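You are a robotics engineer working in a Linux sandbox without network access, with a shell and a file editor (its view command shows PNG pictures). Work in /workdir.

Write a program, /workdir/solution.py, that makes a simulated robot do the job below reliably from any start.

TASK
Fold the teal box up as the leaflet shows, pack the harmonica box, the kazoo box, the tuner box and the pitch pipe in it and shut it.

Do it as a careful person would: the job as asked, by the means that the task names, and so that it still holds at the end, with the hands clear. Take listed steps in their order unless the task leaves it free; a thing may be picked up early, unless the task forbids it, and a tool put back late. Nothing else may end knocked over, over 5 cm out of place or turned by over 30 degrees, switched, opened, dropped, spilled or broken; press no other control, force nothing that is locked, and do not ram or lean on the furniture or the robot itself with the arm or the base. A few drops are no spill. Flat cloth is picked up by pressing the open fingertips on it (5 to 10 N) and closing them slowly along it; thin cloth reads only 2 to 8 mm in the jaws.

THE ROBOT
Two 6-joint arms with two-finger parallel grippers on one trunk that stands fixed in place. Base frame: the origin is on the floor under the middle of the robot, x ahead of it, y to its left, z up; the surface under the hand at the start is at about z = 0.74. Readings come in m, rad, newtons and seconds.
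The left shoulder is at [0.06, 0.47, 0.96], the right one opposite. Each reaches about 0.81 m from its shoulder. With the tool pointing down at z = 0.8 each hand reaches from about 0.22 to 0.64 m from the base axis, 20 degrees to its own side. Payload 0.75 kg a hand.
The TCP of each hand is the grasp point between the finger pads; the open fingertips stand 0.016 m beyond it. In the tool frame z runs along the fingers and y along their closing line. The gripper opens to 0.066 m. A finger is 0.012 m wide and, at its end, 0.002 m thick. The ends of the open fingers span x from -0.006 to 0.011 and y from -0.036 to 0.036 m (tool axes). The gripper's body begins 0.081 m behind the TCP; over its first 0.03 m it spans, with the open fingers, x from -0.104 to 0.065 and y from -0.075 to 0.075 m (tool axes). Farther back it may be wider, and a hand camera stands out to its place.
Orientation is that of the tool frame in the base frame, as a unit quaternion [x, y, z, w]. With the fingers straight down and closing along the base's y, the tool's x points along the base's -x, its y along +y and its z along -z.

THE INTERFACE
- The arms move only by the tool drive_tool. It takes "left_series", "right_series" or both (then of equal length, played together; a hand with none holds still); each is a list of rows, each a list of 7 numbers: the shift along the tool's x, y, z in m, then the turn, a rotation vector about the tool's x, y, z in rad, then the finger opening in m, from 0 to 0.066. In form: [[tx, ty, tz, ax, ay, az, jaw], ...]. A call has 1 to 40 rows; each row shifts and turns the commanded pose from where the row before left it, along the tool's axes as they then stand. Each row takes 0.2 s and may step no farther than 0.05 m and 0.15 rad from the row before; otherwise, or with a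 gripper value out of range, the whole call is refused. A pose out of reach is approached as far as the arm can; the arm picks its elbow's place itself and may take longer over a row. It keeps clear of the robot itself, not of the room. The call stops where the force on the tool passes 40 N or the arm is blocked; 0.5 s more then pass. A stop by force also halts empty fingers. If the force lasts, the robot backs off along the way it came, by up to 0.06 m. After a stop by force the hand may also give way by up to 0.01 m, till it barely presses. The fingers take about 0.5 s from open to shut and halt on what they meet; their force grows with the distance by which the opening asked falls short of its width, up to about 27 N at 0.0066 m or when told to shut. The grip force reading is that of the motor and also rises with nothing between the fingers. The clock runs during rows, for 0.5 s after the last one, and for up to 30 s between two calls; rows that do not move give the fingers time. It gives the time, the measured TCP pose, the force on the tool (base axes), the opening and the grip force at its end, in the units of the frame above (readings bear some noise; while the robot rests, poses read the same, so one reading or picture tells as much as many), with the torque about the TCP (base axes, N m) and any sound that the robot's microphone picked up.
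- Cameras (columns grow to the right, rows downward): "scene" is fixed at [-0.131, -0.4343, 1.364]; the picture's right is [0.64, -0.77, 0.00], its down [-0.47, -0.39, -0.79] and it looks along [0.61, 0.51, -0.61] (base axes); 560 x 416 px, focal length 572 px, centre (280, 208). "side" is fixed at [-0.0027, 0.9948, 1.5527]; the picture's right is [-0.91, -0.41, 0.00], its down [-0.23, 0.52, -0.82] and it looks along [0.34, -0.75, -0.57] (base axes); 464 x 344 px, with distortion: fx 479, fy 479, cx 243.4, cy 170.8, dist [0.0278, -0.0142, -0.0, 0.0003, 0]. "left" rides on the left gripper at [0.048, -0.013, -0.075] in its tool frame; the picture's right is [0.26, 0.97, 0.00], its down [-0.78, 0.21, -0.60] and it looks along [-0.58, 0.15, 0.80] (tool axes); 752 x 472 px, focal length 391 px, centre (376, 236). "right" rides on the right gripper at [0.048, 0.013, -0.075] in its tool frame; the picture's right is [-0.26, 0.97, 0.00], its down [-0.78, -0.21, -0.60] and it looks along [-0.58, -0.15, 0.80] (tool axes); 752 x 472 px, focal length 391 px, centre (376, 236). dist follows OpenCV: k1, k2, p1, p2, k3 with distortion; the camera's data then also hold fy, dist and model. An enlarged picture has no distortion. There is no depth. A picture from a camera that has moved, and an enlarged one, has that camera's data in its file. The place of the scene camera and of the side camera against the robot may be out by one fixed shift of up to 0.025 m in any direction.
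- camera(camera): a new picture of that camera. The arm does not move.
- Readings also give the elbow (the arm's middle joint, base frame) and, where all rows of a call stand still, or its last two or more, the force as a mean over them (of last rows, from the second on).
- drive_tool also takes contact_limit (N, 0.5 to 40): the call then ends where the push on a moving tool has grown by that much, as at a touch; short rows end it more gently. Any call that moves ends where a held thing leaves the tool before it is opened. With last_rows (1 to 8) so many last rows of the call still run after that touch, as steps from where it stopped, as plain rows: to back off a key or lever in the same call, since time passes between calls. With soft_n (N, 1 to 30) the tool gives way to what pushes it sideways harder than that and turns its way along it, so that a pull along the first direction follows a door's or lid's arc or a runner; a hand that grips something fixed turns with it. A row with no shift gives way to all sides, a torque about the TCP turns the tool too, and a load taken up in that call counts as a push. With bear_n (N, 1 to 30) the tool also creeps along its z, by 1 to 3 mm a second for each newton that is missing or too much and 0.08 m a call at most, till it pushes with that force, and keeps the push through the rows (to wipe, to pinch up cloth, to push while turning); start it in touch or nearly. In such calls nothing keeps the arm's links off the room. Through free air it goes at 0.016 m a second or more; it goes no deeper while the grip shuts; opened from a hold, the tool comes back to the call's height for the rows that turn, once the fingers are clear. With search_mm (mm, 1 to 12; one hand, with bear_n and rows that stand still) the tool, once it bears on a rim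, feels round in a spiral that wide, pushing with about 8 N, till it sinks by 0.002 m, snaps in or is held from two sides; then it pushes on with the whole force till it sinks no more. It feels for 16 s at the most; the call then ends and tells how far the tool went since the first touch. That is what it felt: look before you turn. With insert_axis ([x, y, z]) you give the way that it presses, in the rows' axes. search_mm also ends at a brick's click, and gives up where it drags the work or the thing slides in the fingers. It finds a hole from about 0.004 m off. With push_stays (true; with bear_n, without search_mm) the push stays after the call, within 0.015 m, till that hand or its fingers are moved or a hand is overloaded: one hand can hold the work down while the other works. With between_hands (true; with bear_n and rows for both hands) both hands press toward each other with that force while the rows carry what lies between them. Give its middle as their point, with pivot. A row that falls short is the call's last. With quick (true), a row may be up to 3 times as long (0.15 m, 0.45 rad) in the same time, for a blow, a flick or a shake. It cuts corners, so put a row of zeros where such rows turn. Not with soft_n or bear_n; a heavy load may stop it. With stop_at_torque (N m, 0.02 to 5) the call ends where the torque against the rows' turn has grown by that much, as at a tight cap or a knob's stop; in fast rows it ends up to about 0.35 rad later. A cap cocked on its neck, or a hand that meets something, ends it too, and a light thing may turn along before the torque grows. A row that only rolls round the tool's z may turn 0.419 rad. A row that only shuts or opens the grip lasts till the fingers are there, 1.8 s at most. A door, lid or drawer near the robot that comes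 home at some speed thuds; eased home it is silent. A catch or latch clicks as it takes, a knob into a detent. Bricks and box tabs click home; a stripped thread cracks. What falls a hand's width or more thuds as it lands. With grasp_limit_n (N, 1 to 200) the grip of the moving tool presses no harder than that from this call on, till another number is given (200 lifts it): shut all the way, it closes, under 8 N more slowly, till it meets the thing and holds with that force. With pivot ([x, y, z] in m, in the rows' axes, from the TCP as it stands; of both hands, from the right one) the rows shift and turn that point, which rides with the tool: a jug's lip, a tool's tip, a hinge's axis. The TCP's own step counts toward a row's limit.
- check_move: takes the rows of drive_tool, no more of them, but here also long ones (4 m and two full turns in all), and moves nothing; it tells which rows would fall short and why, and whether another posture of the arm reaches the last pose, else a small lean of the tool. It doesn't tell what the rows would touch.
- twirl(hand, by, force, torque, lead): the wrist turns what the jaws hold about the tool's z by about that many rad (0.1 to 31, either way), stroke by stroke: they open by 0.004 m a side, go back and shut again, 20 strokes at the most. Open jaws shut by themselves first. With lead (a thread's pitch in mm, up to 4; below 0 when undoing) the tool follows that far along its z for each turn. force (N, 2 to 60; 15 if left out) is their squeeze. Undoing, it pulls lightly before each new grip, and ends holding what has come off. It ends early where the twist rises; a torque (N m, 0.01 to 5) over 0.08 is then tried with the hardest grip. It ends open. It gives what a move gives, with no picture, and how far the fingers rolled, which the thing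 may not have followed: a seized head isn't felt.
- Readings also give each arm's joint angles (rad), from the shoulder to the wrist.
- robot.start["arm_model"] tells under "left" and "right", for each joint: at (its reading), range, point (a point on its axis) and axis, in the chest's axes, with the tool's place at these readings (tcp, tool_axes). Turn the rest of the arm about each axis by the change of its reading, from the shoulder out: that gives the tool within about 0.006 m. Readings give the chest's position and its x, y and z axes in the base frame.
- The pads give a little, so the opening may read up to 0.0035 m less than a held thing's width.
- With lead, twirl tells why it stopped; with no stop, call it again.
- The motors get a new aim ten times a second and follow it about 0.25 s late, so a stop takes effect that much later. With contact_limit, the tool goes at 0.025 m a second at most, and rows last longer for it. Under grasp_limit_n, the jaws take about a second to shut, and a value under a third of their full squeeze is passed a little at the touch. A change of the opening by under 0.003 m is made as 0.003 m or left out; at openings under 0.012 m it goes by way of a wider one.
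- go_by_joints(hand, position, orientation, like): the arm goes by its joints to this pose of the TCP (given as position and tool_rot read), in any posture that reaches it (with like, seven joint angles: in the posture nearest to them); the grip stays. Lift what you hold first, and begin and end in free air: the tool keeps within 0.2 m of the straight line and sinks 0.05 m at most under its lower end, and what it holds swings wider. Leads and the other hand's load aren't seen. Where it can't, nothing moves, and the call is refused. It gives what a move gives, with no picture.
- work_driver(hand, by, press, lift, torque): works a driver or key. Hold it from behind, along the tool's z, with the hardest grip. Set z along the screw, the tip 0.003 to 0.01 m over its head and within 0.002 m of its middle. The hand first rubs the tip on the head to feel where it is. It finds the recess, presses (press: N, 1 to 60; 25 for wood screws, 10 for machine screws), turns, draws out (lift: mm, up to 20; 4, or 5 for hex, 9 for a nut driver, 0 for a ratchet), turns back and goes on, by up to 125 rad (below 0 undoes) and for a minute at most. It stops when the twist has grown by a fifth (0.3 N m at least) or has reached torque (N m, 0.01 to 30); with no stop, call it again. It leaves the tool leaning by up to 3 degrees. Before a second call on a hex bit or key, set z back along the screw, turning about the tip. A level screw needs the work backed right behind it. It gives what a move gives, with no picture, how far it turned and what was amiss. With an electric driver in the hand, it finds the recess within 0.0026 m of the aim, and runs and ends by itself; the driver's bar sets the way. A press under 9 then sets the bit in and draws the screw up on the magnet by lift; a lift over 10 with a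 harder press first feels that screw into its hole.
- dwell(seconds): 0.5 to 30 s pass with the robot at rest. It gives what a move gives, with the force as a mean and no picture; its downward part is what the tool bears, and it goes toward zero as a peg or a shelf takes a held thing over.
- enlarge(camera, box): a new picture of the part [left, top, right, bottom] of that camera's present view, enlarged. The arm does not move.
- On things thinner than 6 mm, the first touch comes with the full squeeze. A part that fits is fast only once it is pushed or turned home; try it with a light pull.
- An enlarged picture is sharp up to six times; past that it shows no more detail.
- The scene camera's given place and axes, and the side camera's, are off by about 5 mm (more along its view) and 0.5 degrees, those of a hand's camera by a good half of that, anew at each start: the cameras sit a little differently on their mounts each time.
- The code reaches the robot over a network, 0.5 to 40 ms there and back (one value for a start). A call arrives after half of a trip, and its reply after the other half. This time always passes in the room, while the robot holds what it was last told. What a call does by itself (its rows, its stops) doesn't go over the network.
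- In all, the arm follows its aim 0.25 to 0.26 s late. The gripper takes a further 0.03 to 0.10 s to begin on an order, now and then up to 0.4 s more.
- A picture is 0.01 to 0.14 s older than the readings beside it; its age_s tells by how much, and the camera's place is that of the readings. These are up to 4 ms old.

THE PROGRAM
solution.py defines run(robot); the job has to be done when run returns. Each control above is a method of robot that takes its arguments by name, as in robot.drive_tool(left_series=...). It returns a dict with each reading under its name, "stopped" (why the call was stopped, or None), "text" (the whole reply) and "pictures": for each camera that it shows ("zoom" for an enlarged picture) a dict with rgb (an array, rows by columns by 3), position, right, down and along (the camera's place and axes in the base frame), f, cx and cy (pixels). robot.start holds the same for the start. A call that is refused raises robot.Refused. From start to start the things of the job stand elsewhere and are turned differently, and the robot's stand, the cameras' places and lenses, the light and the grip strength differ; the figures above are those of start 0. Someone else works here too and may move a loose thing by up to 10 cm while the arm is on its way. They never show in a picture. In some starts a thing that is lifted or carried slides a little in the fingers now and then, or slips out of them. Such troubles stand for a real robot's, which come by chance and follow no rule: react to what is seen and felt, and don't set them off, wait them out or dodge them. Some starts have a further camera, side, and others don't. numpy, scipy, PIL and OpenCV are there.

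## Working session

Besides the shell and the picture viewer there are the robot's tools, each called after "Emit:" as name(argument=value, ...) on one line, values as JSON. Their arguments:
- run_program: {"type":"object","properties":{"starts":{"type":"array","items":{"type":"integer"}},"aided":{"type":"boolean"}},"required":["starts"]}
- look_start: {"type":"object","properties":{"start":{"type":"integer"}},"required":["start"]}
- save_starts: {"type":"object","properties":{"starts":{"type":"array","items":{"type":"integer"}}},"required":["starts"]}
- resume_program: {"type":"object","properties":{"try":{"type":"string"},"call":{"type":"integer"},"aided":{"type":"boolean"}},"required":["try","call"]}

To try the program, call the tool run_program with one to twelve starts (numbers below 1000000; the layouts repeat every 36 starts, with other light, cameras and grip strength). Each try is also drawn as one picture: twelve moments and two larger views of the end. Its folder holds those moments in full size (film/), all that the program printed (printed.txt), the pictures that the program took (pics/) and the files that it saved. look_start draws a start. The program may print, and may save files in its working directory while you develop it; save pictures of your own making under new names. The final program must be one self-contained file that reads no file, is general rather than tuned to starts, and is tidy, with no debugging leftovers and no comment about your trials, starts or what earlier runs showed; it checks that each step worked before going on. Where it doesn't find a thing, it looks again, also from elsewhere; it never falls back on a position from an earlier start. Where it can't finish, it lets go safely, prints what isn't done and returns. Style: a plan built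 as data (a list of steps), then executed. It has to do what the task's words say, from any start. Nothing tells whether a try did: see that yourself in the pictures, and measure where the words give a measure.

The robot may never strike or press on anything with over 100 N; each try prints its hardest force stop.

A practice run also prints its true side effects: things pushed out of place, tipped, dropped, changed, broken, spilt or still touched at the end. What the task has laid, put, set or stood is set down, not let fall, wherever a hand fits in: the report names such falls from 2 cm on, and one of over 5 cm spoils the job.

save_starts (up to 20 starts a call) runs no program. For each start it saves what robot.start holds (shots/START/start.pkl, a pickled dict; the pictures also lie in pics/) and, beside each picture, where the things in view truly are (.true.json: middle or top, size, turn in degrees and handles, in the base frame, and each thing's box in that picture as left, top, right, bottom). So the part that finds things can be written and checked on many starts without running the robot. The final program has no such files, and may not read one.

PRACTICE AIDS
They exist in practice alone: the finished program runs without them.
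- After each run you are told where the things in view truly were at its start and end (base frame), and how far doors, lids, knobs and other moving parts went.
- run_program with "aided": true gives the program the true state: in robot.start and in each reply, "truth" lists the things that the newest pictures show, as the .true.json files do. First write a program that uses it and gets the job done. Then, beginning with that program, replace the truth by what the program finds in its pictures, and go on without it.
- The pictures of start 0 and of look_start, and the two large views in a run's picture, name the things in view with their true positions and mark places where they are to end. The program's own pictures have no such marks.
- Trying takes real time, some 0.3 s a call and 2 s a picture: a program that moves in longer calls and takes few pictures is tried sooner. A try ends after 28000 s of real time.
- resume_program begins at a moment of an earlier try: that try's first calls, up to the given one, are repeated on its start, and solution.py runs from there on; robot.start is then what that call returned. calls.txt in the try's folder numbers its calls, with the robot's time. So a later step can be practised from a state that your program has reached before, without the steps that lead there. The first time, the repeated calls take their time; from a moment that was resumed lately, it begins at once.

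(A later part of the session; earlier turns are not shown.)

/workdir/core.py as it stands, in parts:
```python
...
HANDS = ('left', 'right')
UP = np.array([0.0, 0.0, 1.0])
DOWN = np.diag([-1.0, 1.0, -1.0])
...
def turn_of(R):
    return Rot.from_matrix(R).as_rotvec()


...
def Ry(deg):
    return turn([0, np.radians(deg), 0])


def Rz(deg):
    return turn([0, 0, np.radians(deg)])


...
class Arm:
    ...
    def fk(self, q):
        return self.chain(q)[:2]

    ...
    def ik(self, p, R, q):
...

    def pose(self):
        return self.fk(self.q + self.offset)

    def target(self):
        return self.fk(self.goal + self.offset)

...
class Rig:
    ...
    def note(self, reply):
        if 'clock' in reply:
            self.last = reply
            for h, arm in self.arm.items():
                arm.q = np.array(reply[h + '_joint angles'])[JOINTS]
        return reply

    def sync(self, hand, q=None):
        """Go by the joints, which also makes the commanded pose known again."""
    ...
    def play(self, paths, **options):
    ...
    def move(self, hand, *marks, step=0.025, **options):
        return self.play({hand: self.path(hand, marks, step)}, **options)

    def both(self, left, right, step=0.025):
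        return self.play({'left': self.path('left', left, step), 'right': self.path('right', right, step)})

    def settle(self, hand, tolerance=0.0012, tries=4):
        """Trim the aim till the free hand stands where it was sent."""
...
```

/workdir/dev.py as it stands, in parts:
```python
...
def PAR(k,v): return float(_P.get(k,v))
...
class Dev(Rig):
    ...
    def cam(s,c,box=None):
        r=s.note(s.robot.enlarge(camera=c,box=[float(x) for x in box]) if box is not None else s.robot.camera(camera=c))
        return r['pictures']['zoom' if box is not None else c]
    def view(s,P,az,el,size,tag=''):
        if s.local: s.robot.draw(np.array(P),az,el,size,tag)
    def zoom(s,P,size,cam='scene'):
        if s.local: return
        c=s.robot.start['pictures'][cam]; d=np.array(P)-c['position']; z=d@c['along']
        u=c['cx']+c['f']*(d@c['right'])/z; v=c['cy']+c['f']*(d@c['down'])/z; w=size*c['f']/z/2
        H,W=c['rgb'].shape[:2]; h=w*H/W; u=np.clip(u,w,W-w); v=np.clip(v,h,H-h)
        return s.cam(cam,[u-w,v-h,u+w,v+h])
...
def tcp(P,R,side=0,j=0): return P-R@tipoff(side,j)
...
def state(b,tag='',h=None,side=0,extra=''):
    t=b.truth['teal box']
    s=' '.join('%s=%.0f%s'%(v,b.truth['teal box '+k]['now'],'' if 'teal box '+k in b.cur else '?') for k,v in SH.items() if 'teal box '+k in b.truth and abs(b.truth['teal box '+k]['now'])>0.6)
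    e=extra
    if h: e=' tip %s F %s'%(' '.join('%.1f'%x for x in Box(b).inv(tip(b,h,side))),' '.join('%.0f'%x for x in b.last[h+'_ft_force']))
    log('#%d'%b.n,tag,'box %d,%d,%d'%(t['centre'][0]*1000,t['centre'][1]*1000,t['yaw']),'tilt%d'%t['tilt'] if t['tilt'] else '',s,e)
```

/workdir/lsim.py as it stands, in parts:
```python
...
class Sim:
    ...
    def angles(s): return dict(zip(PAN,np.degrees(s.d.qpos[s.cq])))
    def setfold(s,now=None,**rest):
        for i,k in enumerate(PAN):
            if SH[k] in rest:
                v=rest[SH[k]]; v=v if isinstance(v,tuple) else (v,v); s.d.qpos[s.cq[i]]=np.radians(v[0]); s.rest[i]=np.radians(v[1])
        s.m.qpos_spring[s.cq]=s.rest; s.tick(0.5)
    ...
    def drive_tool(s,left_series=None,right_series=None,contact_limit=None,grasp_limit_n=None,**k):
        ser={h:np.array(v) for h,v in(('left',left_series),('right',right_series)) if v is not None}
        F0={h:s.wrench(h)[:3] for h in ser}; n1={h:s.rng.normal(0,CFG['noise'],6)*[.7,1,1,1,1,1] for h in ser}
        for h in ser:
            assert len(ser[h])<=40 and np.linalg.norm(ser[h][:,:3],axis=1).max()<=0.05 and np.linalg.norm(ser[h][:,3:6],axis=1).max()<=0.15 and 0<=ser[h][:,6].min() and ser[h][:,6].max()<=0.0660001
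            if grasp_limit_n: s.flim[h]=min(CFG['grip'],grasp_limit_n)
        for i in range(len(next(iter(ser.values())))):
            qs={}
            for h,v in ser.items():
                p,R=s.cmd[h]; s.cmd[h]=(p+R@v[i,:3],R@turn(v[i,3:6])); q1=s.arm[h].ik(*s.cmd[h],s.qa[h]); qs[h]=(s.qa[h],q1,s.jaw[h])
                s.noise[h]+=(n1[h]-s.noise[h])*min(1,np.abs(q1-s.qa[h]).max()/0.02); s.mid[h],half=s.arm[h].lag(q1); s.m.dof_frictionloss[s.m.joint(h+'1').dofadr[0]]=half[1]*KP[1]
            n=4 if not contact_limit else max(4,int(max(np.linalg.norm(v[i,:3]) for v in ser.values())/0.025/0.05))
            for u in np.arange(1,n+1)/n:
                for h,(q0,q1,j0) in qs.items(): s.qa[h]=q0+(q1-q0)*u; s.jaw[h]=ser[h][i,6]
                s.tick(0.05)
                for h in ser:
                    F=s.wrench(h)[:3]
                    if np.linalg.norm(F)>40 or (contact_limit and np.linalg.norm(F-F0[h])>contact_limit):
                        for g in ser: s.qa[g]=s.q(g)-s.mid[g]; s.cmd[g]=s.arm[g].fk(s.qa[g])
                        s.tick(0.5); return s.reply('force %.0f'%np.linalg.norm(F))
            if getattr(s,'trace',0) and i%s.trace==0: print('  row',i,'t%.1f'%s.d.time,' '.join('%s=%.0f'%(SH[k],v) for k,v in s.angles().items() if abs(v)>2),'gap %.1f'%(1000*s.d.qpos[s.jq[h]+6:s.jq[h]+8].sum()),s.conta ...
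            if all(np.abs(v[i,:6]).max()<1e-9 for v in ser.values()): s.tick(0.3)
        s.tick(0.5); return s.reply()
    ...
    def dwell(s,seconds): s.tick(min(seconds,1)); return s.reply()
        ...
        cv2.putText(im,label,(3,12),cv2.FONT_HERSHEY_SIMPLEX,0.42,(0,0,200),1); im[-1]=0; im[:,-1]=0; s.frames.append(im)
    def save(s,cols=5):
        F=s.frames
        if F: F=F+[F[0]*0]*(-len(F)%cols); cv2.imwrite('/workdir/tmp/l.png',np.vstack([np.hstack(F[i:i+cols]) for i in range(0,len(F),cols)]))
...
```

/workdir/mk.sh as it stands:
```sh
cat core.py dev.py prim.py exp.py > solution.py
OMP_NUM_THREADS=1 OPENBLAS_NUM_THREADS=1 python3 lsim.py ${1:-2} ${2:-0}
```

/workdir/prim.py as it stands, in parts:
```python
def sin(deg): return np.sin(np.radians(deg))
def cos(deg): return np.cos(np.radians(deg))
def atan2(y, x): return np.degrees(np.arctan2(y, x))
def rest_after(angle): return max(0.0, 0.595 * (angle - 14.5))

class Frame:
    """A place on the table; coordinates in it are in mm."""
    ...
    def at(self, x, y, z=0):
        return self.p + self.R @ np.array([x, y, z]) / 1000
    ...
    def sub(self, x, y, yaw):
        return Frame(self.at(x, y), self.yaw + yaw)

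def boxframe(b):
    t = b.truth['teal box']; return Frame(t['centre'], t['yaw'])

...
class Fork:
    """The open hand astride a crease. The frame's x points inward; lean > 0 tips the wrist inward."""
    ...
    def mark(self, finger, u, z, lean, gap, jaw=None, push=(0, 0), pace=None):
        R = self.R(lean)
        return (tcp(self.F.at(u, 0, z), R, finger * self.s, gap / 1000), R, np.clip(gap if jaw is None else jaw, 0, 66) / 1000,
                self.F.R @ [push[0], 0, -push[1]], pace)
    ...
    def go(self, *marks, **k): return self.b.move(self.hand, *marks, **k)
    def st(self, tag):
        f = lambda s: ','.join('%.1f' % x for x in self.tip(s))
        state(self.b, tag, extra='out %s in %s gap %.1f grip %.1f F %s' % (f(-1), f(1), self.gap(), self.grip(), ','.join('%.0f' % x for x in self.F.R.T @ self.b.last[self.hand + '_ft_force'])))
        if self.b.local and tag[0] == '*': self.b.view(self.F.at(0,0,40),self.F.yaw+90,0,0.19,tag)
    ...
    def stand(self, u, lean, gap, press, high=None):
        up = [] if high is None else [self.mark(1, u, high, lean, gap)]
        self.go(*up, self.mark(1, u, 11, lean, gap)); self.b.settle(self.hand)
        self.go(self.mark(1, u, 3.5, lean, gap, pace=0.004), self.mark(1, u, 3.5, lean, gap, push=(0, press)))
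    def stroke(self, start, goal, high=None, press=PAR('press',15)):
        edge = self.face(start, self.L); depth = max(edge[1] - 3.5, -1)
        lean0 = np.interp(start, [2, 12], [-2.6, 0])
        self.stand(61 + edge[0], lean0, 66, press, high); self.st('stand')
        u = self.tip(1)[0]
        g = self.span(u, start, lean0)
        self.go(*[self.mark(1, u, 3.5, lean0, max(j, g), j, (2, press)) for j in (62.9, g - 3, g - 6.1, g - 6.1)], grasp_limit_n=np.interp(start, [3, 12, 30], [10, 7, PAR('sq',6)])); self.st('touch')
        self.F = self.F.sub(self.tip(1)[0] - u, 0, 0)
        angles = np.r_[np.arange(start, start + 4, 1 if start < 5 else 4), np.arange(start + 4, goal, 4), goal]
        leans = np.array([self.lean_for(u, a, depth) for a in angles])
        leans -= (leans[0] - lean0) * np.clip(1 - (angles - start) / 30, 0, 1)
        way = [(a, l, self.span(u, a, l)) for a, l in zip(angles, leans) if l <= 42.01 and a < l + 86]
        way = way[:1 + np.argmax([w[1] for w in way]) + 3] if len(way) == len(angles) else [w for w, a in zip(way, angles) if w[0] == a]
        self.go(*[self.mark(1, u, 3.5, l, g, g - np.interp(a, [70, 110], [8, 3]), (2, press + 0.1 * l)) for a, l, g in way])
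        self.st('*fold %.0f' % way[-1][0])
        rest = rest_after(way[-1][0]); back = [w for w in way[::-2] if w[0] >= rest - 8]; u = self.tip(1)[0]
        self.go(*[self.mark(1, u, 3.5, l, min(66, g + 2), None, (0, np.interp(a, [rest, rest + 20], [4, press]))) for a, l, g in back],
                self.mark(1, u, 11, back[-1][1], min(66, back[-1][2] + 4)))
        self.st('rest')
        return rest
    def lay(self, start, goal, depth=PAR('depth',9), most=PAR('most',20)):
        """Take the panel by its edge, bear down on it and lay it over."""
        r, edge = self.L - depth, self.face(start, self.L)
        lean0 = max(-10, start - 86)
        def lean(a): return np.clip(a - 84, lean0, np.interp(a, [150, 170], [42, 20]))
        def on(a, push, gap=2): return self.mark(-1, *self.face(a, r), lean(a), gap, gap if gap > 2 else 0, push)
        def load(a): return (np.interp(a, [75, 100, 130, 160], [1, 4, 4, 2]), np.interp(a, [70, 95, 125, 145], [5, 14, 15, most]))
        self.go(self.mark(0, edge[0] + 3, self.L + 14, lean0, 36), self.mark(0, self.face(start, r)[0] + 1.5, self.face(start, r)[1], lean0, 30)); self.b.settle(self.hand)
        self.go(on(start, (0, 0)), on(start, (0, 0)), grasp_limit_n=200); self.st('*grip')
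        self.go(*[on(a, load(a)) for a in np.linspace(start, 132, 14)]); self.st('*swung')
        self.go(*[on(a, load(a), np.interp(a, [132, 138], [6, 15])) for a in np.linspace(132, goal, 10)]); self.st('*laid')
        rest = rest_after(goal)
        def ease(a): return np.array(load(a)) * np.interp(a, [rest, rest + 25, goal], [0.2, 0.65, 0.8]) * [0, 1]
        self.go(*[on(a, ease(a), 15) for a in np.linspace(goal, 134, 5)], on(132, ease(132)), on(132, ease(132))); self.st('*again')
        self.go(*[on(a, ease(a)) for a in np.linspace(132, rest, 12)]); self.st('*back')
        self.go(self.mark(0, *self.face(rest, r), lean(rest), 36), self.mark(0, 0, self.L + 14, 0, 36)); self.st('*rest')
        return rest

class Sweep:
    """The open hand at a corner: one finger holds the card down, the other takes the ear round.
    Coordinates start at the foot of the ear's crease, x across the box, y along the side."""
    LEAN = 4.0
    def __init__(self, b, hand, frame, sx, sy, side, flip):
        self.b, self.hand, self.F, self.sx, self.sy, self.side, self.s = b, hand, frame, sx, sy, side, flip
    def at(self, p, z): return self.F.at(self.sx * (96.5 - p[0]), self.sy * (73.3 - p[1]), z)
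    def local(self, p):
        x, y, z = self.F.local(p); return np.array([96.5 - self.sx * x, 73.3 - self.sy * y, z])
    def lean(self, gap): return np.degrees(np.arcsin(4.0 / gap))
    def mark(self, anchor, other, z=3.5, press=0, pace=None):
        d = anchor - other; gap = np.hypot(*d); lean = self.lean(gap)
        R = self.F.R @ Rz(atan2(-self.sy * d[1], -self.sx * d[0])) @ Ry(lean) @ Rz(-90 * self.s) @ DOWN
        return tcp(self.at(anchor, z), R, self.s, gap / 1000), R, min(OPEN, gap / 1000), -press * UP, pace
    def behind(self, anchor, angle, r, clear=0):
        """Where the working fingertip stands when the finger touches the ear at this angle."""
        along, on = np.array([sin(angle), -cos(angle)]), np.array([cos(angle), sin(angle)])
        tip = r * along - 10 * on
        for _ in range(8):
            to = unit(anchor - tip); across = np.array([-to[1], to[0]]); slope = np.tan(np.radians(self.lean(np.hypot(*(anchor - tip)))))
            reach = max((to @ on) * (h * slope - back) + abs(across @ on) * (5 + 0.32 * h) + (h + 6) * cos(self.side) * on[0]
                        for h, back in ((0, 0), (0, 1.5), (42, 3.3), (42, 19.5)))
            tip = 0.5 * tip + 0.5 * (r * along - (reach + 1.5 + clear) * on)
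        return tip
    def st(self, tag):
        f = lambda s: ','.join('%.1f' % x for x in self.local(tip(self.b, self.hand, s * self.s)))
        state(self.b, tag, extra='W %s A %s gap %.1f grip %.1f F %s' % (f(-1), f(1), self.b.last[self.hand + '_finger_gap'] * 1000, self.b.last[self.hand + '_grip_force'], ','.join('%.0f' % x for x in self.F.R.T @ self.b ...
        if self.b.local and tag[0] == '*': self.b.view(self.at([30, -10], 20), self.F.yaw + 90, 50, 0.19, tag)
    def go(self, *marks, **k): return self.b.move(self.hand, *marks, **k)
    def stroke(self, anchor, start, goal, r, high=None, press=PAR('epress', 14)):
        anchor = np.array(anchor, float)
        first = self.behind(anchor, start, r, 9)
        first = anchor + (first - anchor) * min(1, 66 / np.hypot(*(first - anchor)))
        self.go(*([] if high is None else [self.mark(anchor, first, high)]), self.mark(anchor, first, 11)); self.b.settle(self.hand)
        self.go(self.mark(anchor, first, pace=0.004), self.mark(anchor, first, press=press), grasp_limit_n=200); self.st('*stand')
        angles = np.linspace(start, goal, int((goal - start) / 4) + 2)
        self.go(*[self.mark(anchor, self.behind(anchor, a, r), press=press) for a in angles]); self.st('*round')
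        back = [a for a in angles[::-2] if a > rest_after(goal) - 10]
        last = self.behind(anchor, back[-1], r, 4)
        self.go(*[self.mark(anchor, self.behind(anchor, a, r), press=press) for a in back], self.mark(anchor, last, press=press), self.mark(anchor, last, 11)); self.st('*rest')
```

View /workdir/tmp/l.png

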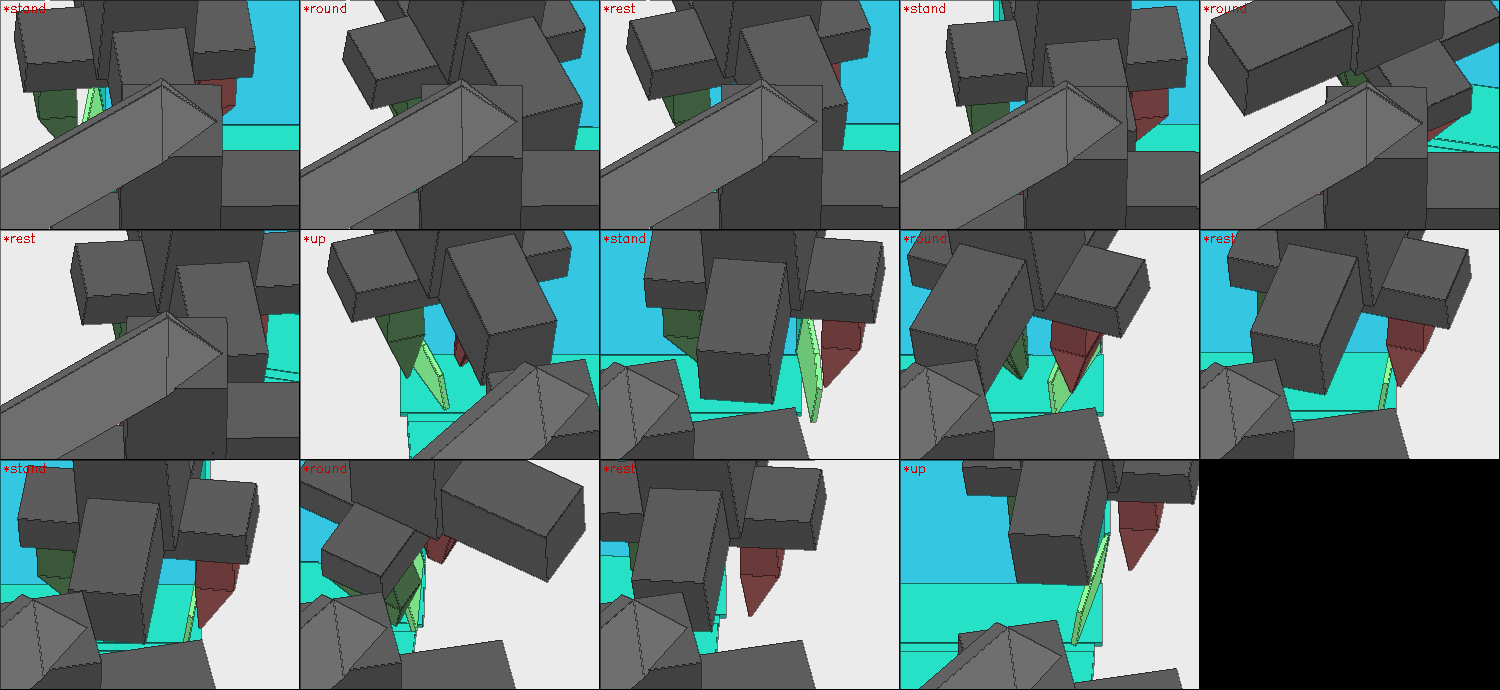

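```bash
cd /workdir && python3 - <<'E'
s=open('lsim.py').read()
s=s.replace("    def save(s,cols=5):",'''    def cut(s,at,yaw,span,label='',zs=(0.008,0.030,0.046),W=250,H=200):
        """Top view: sections of everything at a few heights."""
        im=np.full((H,W,3),245,np.uint8); R=Rz(yaw); sc=W/span
        for z,w in [(0.0015,0)]+list(zip(zs,(1,1,2))):
            for b,v,col,faces,name in s.hulls:
                P=v@s.d.xmat[b].reshape(3,3).T+s.d.xpos[b]; h=P[:,2]-0.74-z; a,c=P[h>0],P[h<=0]
                if not len(a) or not len(c): continue
                u=(h[h>0][:,None]/(h[h>0][:,None]-h[h<=0][None]))[...,None]; Q=((a[:,None]*(1-u)+c[None]*u).reshape(-1,3)-at)@R
                q=cv2.convexHull(np.round((Q[:,:2]*[sc,-sc]+[W/2,H/2])*16).astype(np.int32))
                cv2.polylines(im,[q],True,(200,200,200) if w==0 else tuple(int(x*(1.6 if w==1 else 0.8)) for x in col),1,cv2.LINE_AA,4)
        cv2.putText(im,label,(3,12),cv2.FONT_HERSHEY_SIMPLEX,0.42,(0,0,200),1); im[-1]=0; im[:,-1]=0; s.frames.append(im)
    def save(s,cols=5):''')
s=s.replace("            if all(np.abs(v[i,:6]).max()<1e-9","            if getattr(s,'hook',None): s.hook(i)\n            if all(np.abs(v[i,:6]).max()<1e-9")
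open('lsim.py','w').write(s)
s=open('prim.py').read()
s=s.replace("self.b.view(self.at([30, -10], 20), self.F.yaw + 90, 50, 0.19, tag)","self.b.robot.cut(self.at([30, -15], 20), self.F.yaw, 0.16, tag)")
s=s.replace("""        self.go(*[self.mark(anchor, self.behind(anchor, a, r), press=press) for a in angles]); self.st('*round')""",
"""        if self.b.local: self.b.robot.hook=lambda i: i%6==5 and self.b.robot.cut(self.at([30, -15], 20), self.F.yaw, 0.16, ' '.join('%.0f'%v for k,v in self.b.robot.angles().items() if 'side' in k or 'front ear' in k))
        self.go(*[self.mark(anchor, self.behind(anchor, a, r), press=press) for a in angles]); self.st('*round')
        if self.b.local: self.b.robot.hook=None""")
s=s.replace("        tip = r * along - 10 * on\n","        r = np.interp(angle, *r)\n        tip = r * along - 10 * on\n")
open('prim.py','w').write(s)
E
cat > exp.py <<'E'
def run(robot):
    b=Dev(robot)
    for h in HANDS: b.sync(h)
    now=lambda n:b.truth['teal box '+n]['now']
    if b.local: robot.setfold(LS=83,RS=83,LF=-9,RF=-9,LB=-9,RB=-9); b.note(robot.dwell(seconds=1))
    for sx,n in ((-1,'left'),):
        E=lambda:Sweep(b,'left',boxframe(b),sx,-1,now(n+' side'),-sx)
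        E().stroke((47,-68),now(n+' front ear'),100,([0,60,100],[54,52,42]),high=70)
        E().stroke((72,-35),now(n+' front ear'),PAR('ear',145),([60,100,145],[48,42,42]))
        b.move('left',(b.arm['left'].target()[0]+[0,0,0.07],)); E().st('*up')
E
BOX="(0.42,0.26,0)" sh mk.sh
```

```text
STOP force 46
STOP force 41
#6 *stand box 418,264,1 tilt3 LS=79 RS=83 FW=3 BW=-3 LF=-9 RF=-9 LB=-9 RB=-9 LID=-2 W -15.2,-55.0,38.3 A 48.8,-70.8,34.7 gap 66.0 grip 0.0 F -1,1,0
STOP force 44
#7 *round box 415,267,3 tilt3 LS=78 RS=83 FW=3 BW=-3 LF=-11 RF=-9 LB=-9 RB=-9 LID=-2 W -15.9,-55.0,38.1 A 48.0,-70.9,34.2 gap 66.0 grip 0.0 F -0,-0,0
#8 *rest box 463,292,15  LS=83 RS=83 LF=-9 RF=-9 LB=-9 RB=-9 W 18.0,-54.7,12.8 A 44.4,-65.2,9.0 gap 28.7 grip 0.0 F 4,-5,-9
#11 *stand box 473,310,18  LS=83 RS=83 LF=-6 RF=-9 LB=-9 RB=-9 WT=1 W 8.7,-40.9,6.9 A 74.1,-34.4,3.3 gap 65.8 grip 0.0 F -8,10,23
#13 *round box 487,317,7  LS=93 RS=83 LF=124 RF=-9 LB=-9 RB=-9 W 40.2,19.2,7.0 A 71.0,-37.8,3.4 gap 64.9 grip 0.0 F 9,-14,4
#14 *rest box 486,322,6  LS=83 RS=83 LF=66 RF=-9 LB=-9 RB=-9 W 35.6,-36.1,14.4 A 70.2,-34.3,10.3 gap 34.9 grip 0.0 F 6,-8,-9
#15 *up box 486,322,6  LS=83 RS=83 LF=66 RF=-9 LB=-9 RB=-9 W 28.8,-71.9,83.6 A 62.7,-64.8,79.7 gap 34.9 grip 0.0 F 2,-2,-9
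sim 38s real 7s
```

View /workdir/tmp/l.png

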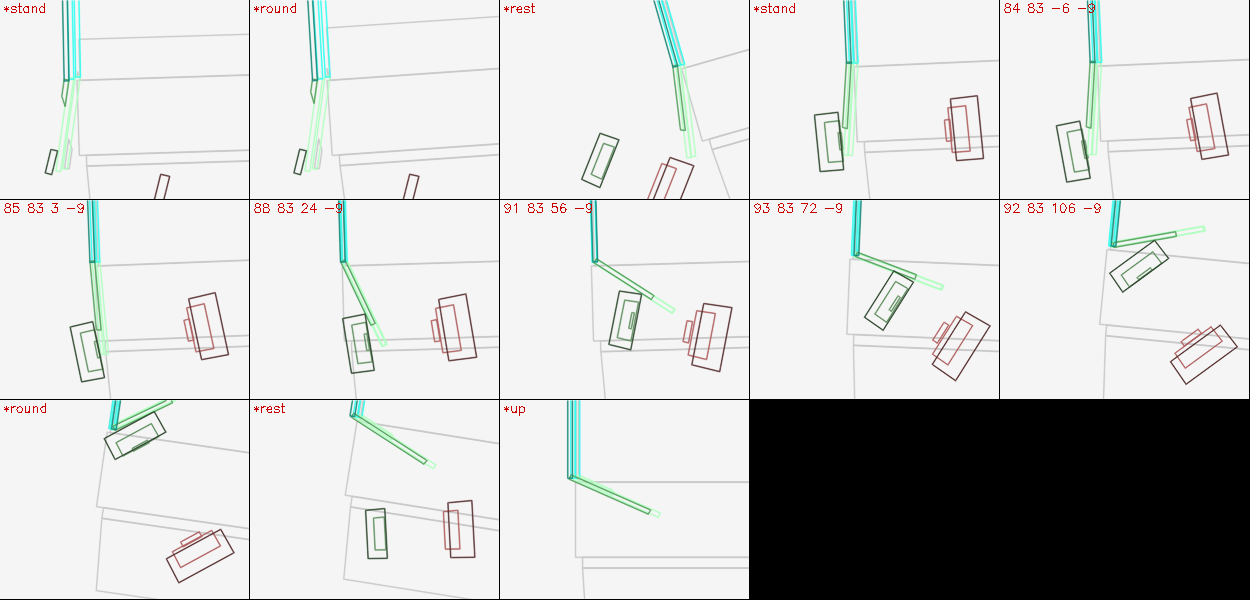

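```bash
cd /workdir && cat top.py | head -40; python3 - <<'E'
import json,glob,numpy as np
for s in range(20):
    T={}
    for f in glob.glob(f'shots/{s}/pics/*.true.json'):
        for t in json.load(open(f))['things']: T[t['name']]=t
    b=T['teal box'];g=T['goods board']; a=np.radians(b['yaw']); iw=np.array(b['centre'][:2])+0.155*np.array([np.sin(a),-np.cos(a)])
    print(s,np.round(b['centre'][:2],3),b['yaw'],'IW',iw.round(3),'d %.3f'%np.hypot(iw[0]-.06,iw[1]+.47),'board',np.round(g['centre'][:2],3),g['yaw'],[k for k in T if 'teal' not in k and 'box' not in k and k not in('pitch pipe','goods board')])
E
```

```text
import json,glob,numpy as np,cv2,pickle,sys
from vis0 import OUT
def proj(c,P):
    d=P-np.array(c['position']); z=d@np.array(c['along'])
    return np.stack([c['cx']+c['f']*(d@np.array(c['right']))/z, c['cy']+c['f']*(d@np.array(c['down']))/z],-1)
S=360
Y,X=np.meshgrid(np.arange(0.85,-0.42,-1/S),np.arange(0.9,0.05,-1/S))
P=np.stack([X,Y,0*X+0.742],-1)
tiles=[]
for s in range(20):
    w=0
    for cam in ('side','scene'):
        try: c=json.load(open(f'shots/{s}/pics/000_{cam}.json'))
        except: continue
        im=cv2.imread(f'shots/{s}/pics/000_{cam}.png')
        uv=proj(c,P).astype(np.float32)-0.5
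        v=cv2.remap(im,uv[...,0],uv[...,1],cv2.INTER_LINEAR)
        w=v if np.isscalar(w) else np.where((v.max(2)>70)[...,None],v,w)
    w=np.ascontiguousarray(w)
    px=lambda x,y:(int((0.85-y)*S),int((0.9-x)*S))
    cv2.circle(w,px(0.06,-0.47),int(0.59*S),(0,0,255),1)
    cv2.circle(w,px(0.06,0.47),int(0.59*S),(0,255,0),1)
    for x in (0.2,0.4,0.6): cv2.line(w,px(x,0.85),px(x,0.8),(255,255,255),1)
    for y in (-0.2,0,0.2,0.4,0.6): cv2.line(w,px(0.05,y),px(0.1,y),(255,255,255),1)
    T={}
    for f in glob.glob(f'shots/{s}/pics/*.true.json'):
        for t in json.load(open(f))['things']: T[t['name']]=t
    t=T['teal box']; a=np.radians(t['yaw']); R=np.array([[np.cos(a),-np.sin(a)],[np.sin(a),np.cos(a)]])
    cv2.polylines(w,[np.array([px(*(R@p+t['centre'][:2])) for p in OUT])],True,(255,0,255),1)
    cv2.putText(w,'%d: %.2f %.2f %d'%(s,t['centre'][0],t['centre'][1],t['yaw']),(5,20),0,0.6,(0,255,255),2)
    tiles.append(w)
cv2.imwrite('tmp/m.png',np.vstack([np.hstack(tiles[i:i+4]) for i in range(0,20,4)]))
0 [0.39  0.088] -11.0 IW [ 0.36  -0.064] d 0.505 board [ 0.426 -0.17 ] -85.0 []
1 [0.447 0.097] 31.0 IW [ 0.527 -0.036] d 0.638 board [ 0.473 -0.205] -110.0 []
2 [0.399 0.106] 19.0 IW [ 0.449 -0.041] d 0.580 board [ 0.423 -0.188] -86.0 []
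3 [0.475 0.16 ] -37.0 IW [0.382 0.036] d 0.600 board [ 0.547 -0.139] -85.0 []
4 [0.423 0.163] 20.0 IW [0.476 0.017] d 0.641 board [ 0.485 -0.146] -104.0 []
5 [0.521 0.236] 5.0 IW [0.535 0.082] d 0.728 board [ 0.441 -0.112] -76.0 []
6 [0.417 0.189] 9.0 IW [0.441 0.036] d 0.633 board [ 0.423 -0.091] -90.0 []
7 [0.395 0.158] -20.0 IW [0.342 0.012] d 0.559 board [ 0.417 -0.154] -108.0 []
8 [0.405 0.213] -18.0 IW [0.357 0.066] d 0.612 board [ 0.377 -0.164] 132.0 []
9 [0.377 0.074] -21.0 IW [ 0.321 -0.071] d 0.477 board [ 0.432 -0.188] -80.0 []
10 [0.354 0.142] -11.0 IW [ 0.324 -0.01 ] d 0.530 board [ 0.389 -0.162] 68.0 []
11 [0.447 0.222] 38.0 IW [0.542 0.1  ] d 0.747 board [ 0.425 -0.125] 105.0 []
12 [0.378 0.239] -8.0 IW [0.356 0.086] d 0.630 board [ 0.463 -0.099] -177.0 []
13 [0.501 0.277] 28.0 IW [0.574 0.14 ] d 0.798 board [ 0.46  -0.066] 107.0 []
14 [0.47  0.192] -30.0 IW [0.392 0.058] d 0.624 board [ 0.433 -0.111] -74.0 []
15 [0.377 0.128] 8.0 IW [ 0.399 -0.025] d 0.559 board [ 0.432 -0.176] -91.0 []
16 [0.358 0.197] 19.0 IW [0.408 0.05 ] d 0.626 board [ 0.439 -0.094] -77.0 []
17 [0.37  0.276] -1.0 IW [0.367 0.121] d 0.666 board [ 0.422 -0.066] -114.0 []
18 [0.377 0.196] 31.0 IW [0.457 0.063] d 0.665 board [ 0.424 -0.096] -87.0 []
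19 [0.418 0.203] 2.0 IW [0.423 0.048] d 0.633 board [ 0.432 -0.102] -96.0 []
```

```bash
cd /workdir && python3 top.py && python3 -c "
import cv2;im=cv2.imread('tmp/m.png');print(im.shape);cv2.imwrite('tmp/m.png',cv2.resize(im,None,fx=0.85,fy=0.85,interpolation=cv2.INTER_AREA))"
```

```text
(1530, 1832, 3)
```

View /workdir/tmp/m.png

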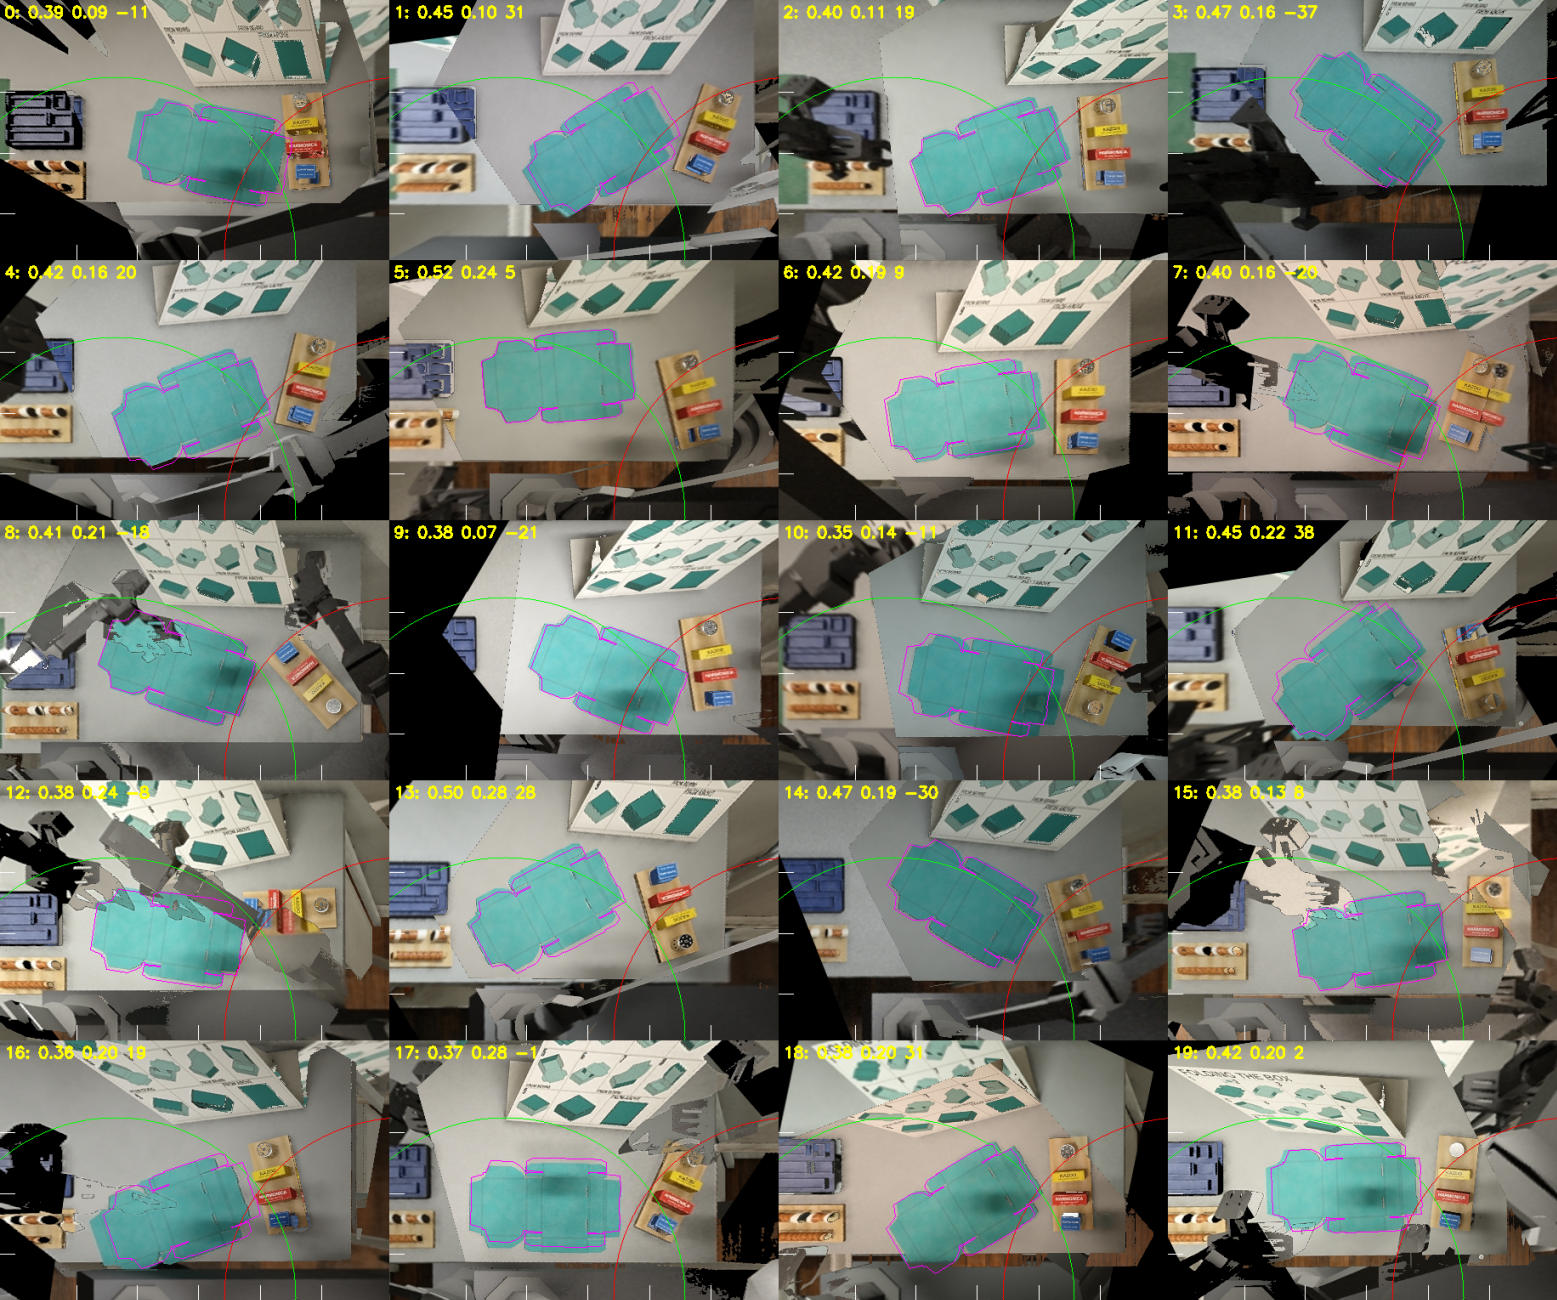

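```bash
cd /workdir && cp prim.py old_prim_sweep.py && python3 - <<'E'
s=open('prim.py').read()
s=s[:s.index('\nclass Sweep')]
s=s.replace("""        up = [] if high is None else [self.mark(1, u, high, lean, gap)]
        self.go(*up, self.mark(1, u, 11, lean, gap)); self.b.settle(self.hand)""","""        if high: self.b.travel(self.hand, self.mark(1, u, high, lean, gap))
        self.go(self.mark(1, u, 11, lean, gap)); self.b.settle(self.hand)""")
s+='''
def prod(b, hand, P, z, push=0, tilt=None, pace=None, roll=0):
    """The shut fingertips on a point, leaning as much as the reach asks."""
    d = (P - b.arm[hand].shoulder)[:2]
    if tilt is None: tilt = np.clip(np.degrees(np.arcsin(np.clip((np.hypot(*d) - 0.57) / 0.2, 0, 1))), 0, 36)
    R = Rz(atan2(d[1], d[0])) @ Ry(-tilt) @ Rz(roll) @ DOWN
    return tcp(P + UP * z / 1000, R), R, 0, -push * UP, pace

def hold(b, hand, P, push, high=70, **k):
    b.travel(hand, prod(b, hand, P, high, **k))
    b.move(hand, prod(b, hand, P, 11, **k)); b.settle(hand)
    b.move(hand, prod(b, hand, P, 4, pace=0.004, **k), prod(b, hand, P, 4, push, **k))

def rise(b, hand, by=0.07):
    b.move(hand, (None, None, None, np.zeros(3)), (b.arm[hand].target()[0] + by * UP,))

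def slide(b, box, goal):
    spots = {'left': (0, 100), 'right': (np.interp(box.yaw, [-5, 20], [0, -70]), -158)}
    for h in HANDS: hold(b, h, box.at(*spots[h]), 9)
    way = [Frame(box.p + u * (goal.p - box.p), box.yaw + u * (goal.yaw - box.yaw)) for u in np.linspace(0, 1, 26)[1:]]
    b.both(*[[prod(b, h, F.at(*spots[h]), 4, 9) for F in way] for h in HANDS], step=0.05)
    for h in HANDS: rise(b, h)

def ear(b, box, sx, sy, side, start, goal, flip):
    def mark(angle, gap, height=32, most=132):
        up, inward = np.array([sx * cos(side), 0, sin(side)]), np.array([-sx * sin(side), 0, cos(side)])
        def out(a): return np.array([0, sy * cos(a), 0]) + sin(a) * inward
        x = flip * out(min(angle, most))
        R = box.R @ np.column_stack([x, np.cross(-up, x), -up])
        return tcp(box.at(*([sx * 96.5, sy * 73.3, 1.5] + height * up + 34 * out(angle))), R), R, gap / 1000
    first = max(start, 0)
    b.travel('left', mark(first, 44, 75))
    b.move('left', mark(first, 44)); b.settle('left')
    side = max(side, 85)
    b.move('left', mark(first, 0), mark(first, 0), grasp_limit_n=200); state(b, 'grip')
    b.move('left', *[mark(a, 0) for a in np.linspace(first, goal, 26)]); state(b, 'round')
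    if b.local: b.robot.cut(box.at(sx*66,sy*73), box.yaw, 0.16)
    rest = rest_after(goal) + 2
    b.move('left', *[mark(a, 0) for a in np.linspace(goal, rest, 12)], mark(rest, 30), mark(rest, 30, 75)); state(b, 'rest')
'''
open('prim.py','w').write(s)
s=open('core.py').read()
s=s.replace('''    def pose(self):
''','''    def posture(self, p, R):
        """Joint angles for a pose, elbow up and wrist unflipped."""
        d = (p - 0.2 * R[:, 2] - self.shoulder)[:2]
        heading = np.arctan2(d[1], d[0])
        seed = np.array([heading, 0.4, 1.2, 0, 1.5, 0])
        twist = Rot.from_matrix(self.fk(seed)[1].T @ R).as_quat()
        seed[5] = (2 * np.arctan2(twist[2], twist[3]) * np.sign(self.axes[5] @ self.R0[:, 2]) + np.pi) % (2 * np.pi) - np.pi
        return self.ik(p, R, seed) - self.offset

    def pose(self):
''')
s=s.replace('''    def both(self''','''    def travel(self, hand, mark):
        """Go through free air, joint by joint, to a mark."""
        arm = self.arm[hand]
        q0, q1 = arm.goal, arm.posture(*mark[:2])
        way = [arm.fk(q0 + (q1 - q0) * u) for u in np.linspace(0, 1, 11)]
        n = 1 + int(10 * max(max(np.linalg.norm(b[0] - a[0]) / 0.035, np.linalg.norm(turn_of(b[1] @ a[1].T)) / 0.11)
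                             for a, b in zip(way, way[1:])))
        floor, rows = min(way[0][0][2], way[-1][0][2]), []
        for u in np.arange(1, n + 1) / n:
            q = q0 + (q1 - q0) * u
            p, R = arm.fk(q)
            rows.append((arm.ik(np.r_[p[:2], floor], R, q) if p[2] < floor - 0.001 else q, mark[2], np.zeros(3)))
        return self.play({hand: rows})

    def both(self''')
open('core.py','w').write(s)
E
cat > exp.py <<'E'
PARK={'right':([0.33,-0.2,0.93],DOWN,0.0)}
def run(robot):
    b=Dev(robot)
    for h in HANDS: b.sync(h)
    now=lambda n:b.truth['teal box '+n]['now']
    slide(b,boxframe(b),Frame((0.41,0.26),0)); state(b,'slid')
    b.travel('right',PARK['right'])
    if not b.local: b.cam('side'); b.cam('scene')
    for sx,n in ((-1,'left'),(1,'right')):
        A=lambda:Fork(b,'left',boxframe(b).sub(96.5*sx,0,90+90*sx),-sx)
        if b.local and PAR('skip',0): robot.setfold(LS=83,RS=83,LF=-9,RF=-9,LB=-9,RB=-9); b.note(robot.dwell(seconds=1)); break
        A().stroke(0,33,high=70)
        for k in range(5):
            A().stroke(now(n+' side'),125)
            if now(n+' side')>56: break
        A().lay(now(n+' side'),150); rise(b,'left',0.03)
    hold(b,'right',boxframe(b).at(0,-160),14)
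    for sx,n in ((-1,'left'),(1,'right')):
        ear(b,boxframe(b),sx,-1,now(n+' side'),now(n+' front ear'),140,1)
    rise(b,'right'); b.travel('right',PARK['right']); state(b,'end')
    b.zoom(boxframe(b).at(0,-60,30),0.35)
E
sed -i "s/self.st('stand')/None/; s/; self.st('touch')//; s/; self.st('\*again')//; s/; self.st('\*back')//" prim.py
PAR="skip=1" sh mk.sh
```

```text
#15 slid box 410,258,1   
TEXT TOUCH leftcam/rightrail
#23 grip box 411,261,1  LS=82 RS=83 RF=-9 LB=-9 RB=-9 
sim 38s real 9sTraceback (most recent call last):
  File "../solution.py", line 195, in move
    return self.play({hand: self.path(hand, marks, step)}, **options)
                            ~~~~~~~~~^^^^^^^^^^^^^^^^^^^
  File "../solution.py", line 170, in path
    q = arm.ik(p0 + (p - p0) * u, turn(w * u) @ R0, q + arm.offset) - arm.offset
        ~~~~~~^^^^^^^^^^^^^^^^^^^^^^^^^^^^^^^^^^^^^^^^^^^^^^^^^^^^^
  File "../solution.py", line 95, in ik
    raise Unreachable('%s arm: joint at its end %s' % (self.name, q))
<run_path>.Unreachable: left arm: joint at its end [ 0.9004561   0.47001144  1.8805312  -0.10343956  0.7407724   3.06390709]
```

```bash
cd /workdir && cat > eartab.py <<'E'
import numpy as np
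from scipy.optimize import brentq
sin=lambda d:np.sin(np.radians(d)); cos=lambda d:np.cos(np.radians(d))
poly=np.array([(0,3.8),(60,3.8),(60,36.2),(40,46.5),(0,46.5)])
pts=np.vstack([np.linspace(a,b,25) for a,b in zip(poly,np.roll(poly,-1,0))]+[np.array([(r,h) for r in np.arange(2,60,2) for h in np.arange(5,37,4)])])
def ear(th,side,off=-1.5):
    up=np.array([-cos(side),0,sin(side)]); n=np.array([sin(side),0,cos(side)]); y=np.array([0,1,0])
    d=-y*cos(th)+n*sin(th); t=n*cos(th)+y*sin(th)
    return [0,0,1.5]+pts[:,:1]*d+pts[:,1:]*up+off*t
def dist(P,tip,other):
    c=(other-tip)/np.linalg.norm(other-tip); z=np.array([0,0,1.])-c*c[2]; z/=np.linalg.norm(z); w=np.cross(z,c)
    D=P-tip; h=D@z; b=-(D@c); x=np.abs(D@w)
    return np.max([-h,(0.079*h-b),(b-1.5-0.43*h)*0.92,(x-5.5-0.33*h)*0.95],0)
def solve(A,th,rw,side):
    d=np.array([sin(th),-cos(th)]); t=np.array([cos(th),sin(th)]); P=ear(th,side); A3=np.r_[A,3.5]
    f=lambda s:dist(P,np.r_[rw*d-s*t,7.5],A3).min()
    s=45
    while f(s)>0: s-=0.25
    W=rw*d-s*t; k=dist(P,np.r_[W,7.5],A3).argmin()
    cl=min(dist(ear(th,sd,o),A3,np.r_[W,7.5]).min() for sd in(side,92) for o in(-1.5,1.5))
    print('th %4d W %5.1f %5.1f gap %.0f dir %.0f contact r %.0f h %.0f clear %.1f'%(th,*W,np.hypot(*(A-W)),np.degrees(np.arctan2(*(A-W)[::-1])),*pts[k],cl))
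if __name__=='__main__':
  for A,T in [((40,-66),[(-12,54,80),(0,54,85),(20,53,88),(40,51,89),(60,49,89),(80,49,89),(100,48,88),(110,47,88),(118,45,88)]),((88,-15),[(40,46,83),(50,44,83),(60,42,85),(80,40,86),(100,39,86),(120,40,85),(135,42,84),(145,44,83),(155,45,83)])]:
    print(A)
    for th,rw,sd in T: solve(np.array(A,float),th,rw,sd)
E
python3 eartab.py
```

```text
(40, -66)
th  -12 W -20.3 -50.9 gap 62 dir -14 contact r 35 h 46 clear 51.0
th    0 W  -9.5 -54.0 gap 51 dir -14 contact r 37 h 46 clear 38.6
th   20 W   4.3 -54.8 gap 37 dir -17 contact r 40 h 46 clear 20.1
th   40 W  18.0 -51.4 gap 26 dir -34 contact r 48 h 42 clear 11.7
th   60 W  32.3 -42.0 gap 25 dir -72 contact r 53 h 40 clear 28.9
th   80 W  45.5 -24.0 gap 42 dir -97 contact r 40 h 46 clear 55.4
th  100 W  51.2 -14.1 gap 53 dir -102 contact r 38 h 46 clear 54.4
th  110 W  52.4  -6.5 gap 61 dir -102 contact r 41 h 46 clear 55.0
th  118 W  51.4  -0.7 gap 66 dir -100 contact r 42 h 46 clear 56.8
(88, -15)
th   40 W  21.5 -42.0 gap 72 dir 22 contact r 32 h 46 clear 55.6
th   50 W  25.0 -38.6 gap 67 dir 21 contact r 32 h 46 clear 46.0
th   60 W  28.7 -34.2 gap 62 dir 18 contact r 30 h 46 clear 37.4
th   80 W  36.0 -26.4 gap 53 dir 12 contact r 35 h 46 clear 26.3
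th  100 W  42.2 -14.9 gap 46 dir -0 contact r 32 h 46 clear 28.3
th  120 W  45.6   0.9 gap 45 dir -21 contact r 48 h 42 clear 47.8
th  135 W  40.1  19.3 gap 59 dir -36 contact r 58 h 37 clear 68.4
th  145 W  37.5  27.4 gap 66 dir -40 contact r 30 h 46 clear 75.2
th  155 W  35.1  33.3 gap 72 dir -42 contact r 35 h 46 clear 73.4
```

```bash
cd /workdir && python3 - <<'E'
from eartab import *
for A,T in [((37,-66),[(-12,54,80),(0,54,85),(20,53,88),(30,52,89),(40,51,89),(60,49,89),(80,48,89),(100,48,88),(112,46,88)]),((84,-20),[(40,46,83),(50,44,83),(60,43,85),(80,41,86),(100,40,86),(120,42,85),(135,44,84),(145,45,83),(155,45,83)])]:
    print(A)
    for th,rw,sd in T: solve(np.array(A,float),th,rw,sd)
E
```

```text
(37, -66)
th  -12 W -20.5 -50.8 gap 59 dir -15 contact r 35 h 46 clear 48.0
th    0 W -10.0 -54.0 gap 49 dir -14 contact r 37 h 46 clear 35.7
th   20 W   3.8 -55.0 gap 35 dir -18 contact r 40 h 46 clear 17.3
th   30 W  10.2 -54.2 gap 29 dir -24 contact r 43 h 45 clear 11.0
th   40 W  18.0 -51.4 gap 24 dir -38 contact r 50 h 41 clear 11.0
th   60 W  32.9 -41.0 gap 25 dir -81 contact r 56 h 38 clear 31.2
th   80 W  44.4 -24.3 gap 42 dir -100 contact r 40 h 46 clear 56.4
th  100 W  51.3 -14.6 gap 53 dir -106 contact r 40 h 46 clear 52.1
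th  112 W  51.8  -5.5 gap 62 dir -104 contact r 42 h 46 clear 53.9
(84, -20)
th   40 W  20.8 -42.6 gap 67 dir 20 contact r 32 h 46 clear 49.7
th   50 W  24.2 -39.6 gap 63 dir 18 contact r 32 h 46 clear 40.3
th   60 W  29.2 -35.4 gap 57 dir 16 contact r 32 h 46 clear 32.1
th   80 W  36.9 -27.1 gap 48 dir 9 contact r 38 h 46 clear 22.4
th  100 W  43.4 -15.7 gap 41 dir -6 contact r 35 h 46 clear 27.1
th  120 W  46.2   3.9 gap 45 dir -32 contact r 54 h 39 clear 51.8
th  135 W  41.4  20.9 gap 59 dir -44 contact r 40 h 46 clear 71.1
th  145 W  39.5  27.3 gap 65 dir -47 contact r 33 h 46 clear 70.3
th  155 W  36.2  32.8 gap 71 dir -48 contact r 37 h 46 clear 69.6
```

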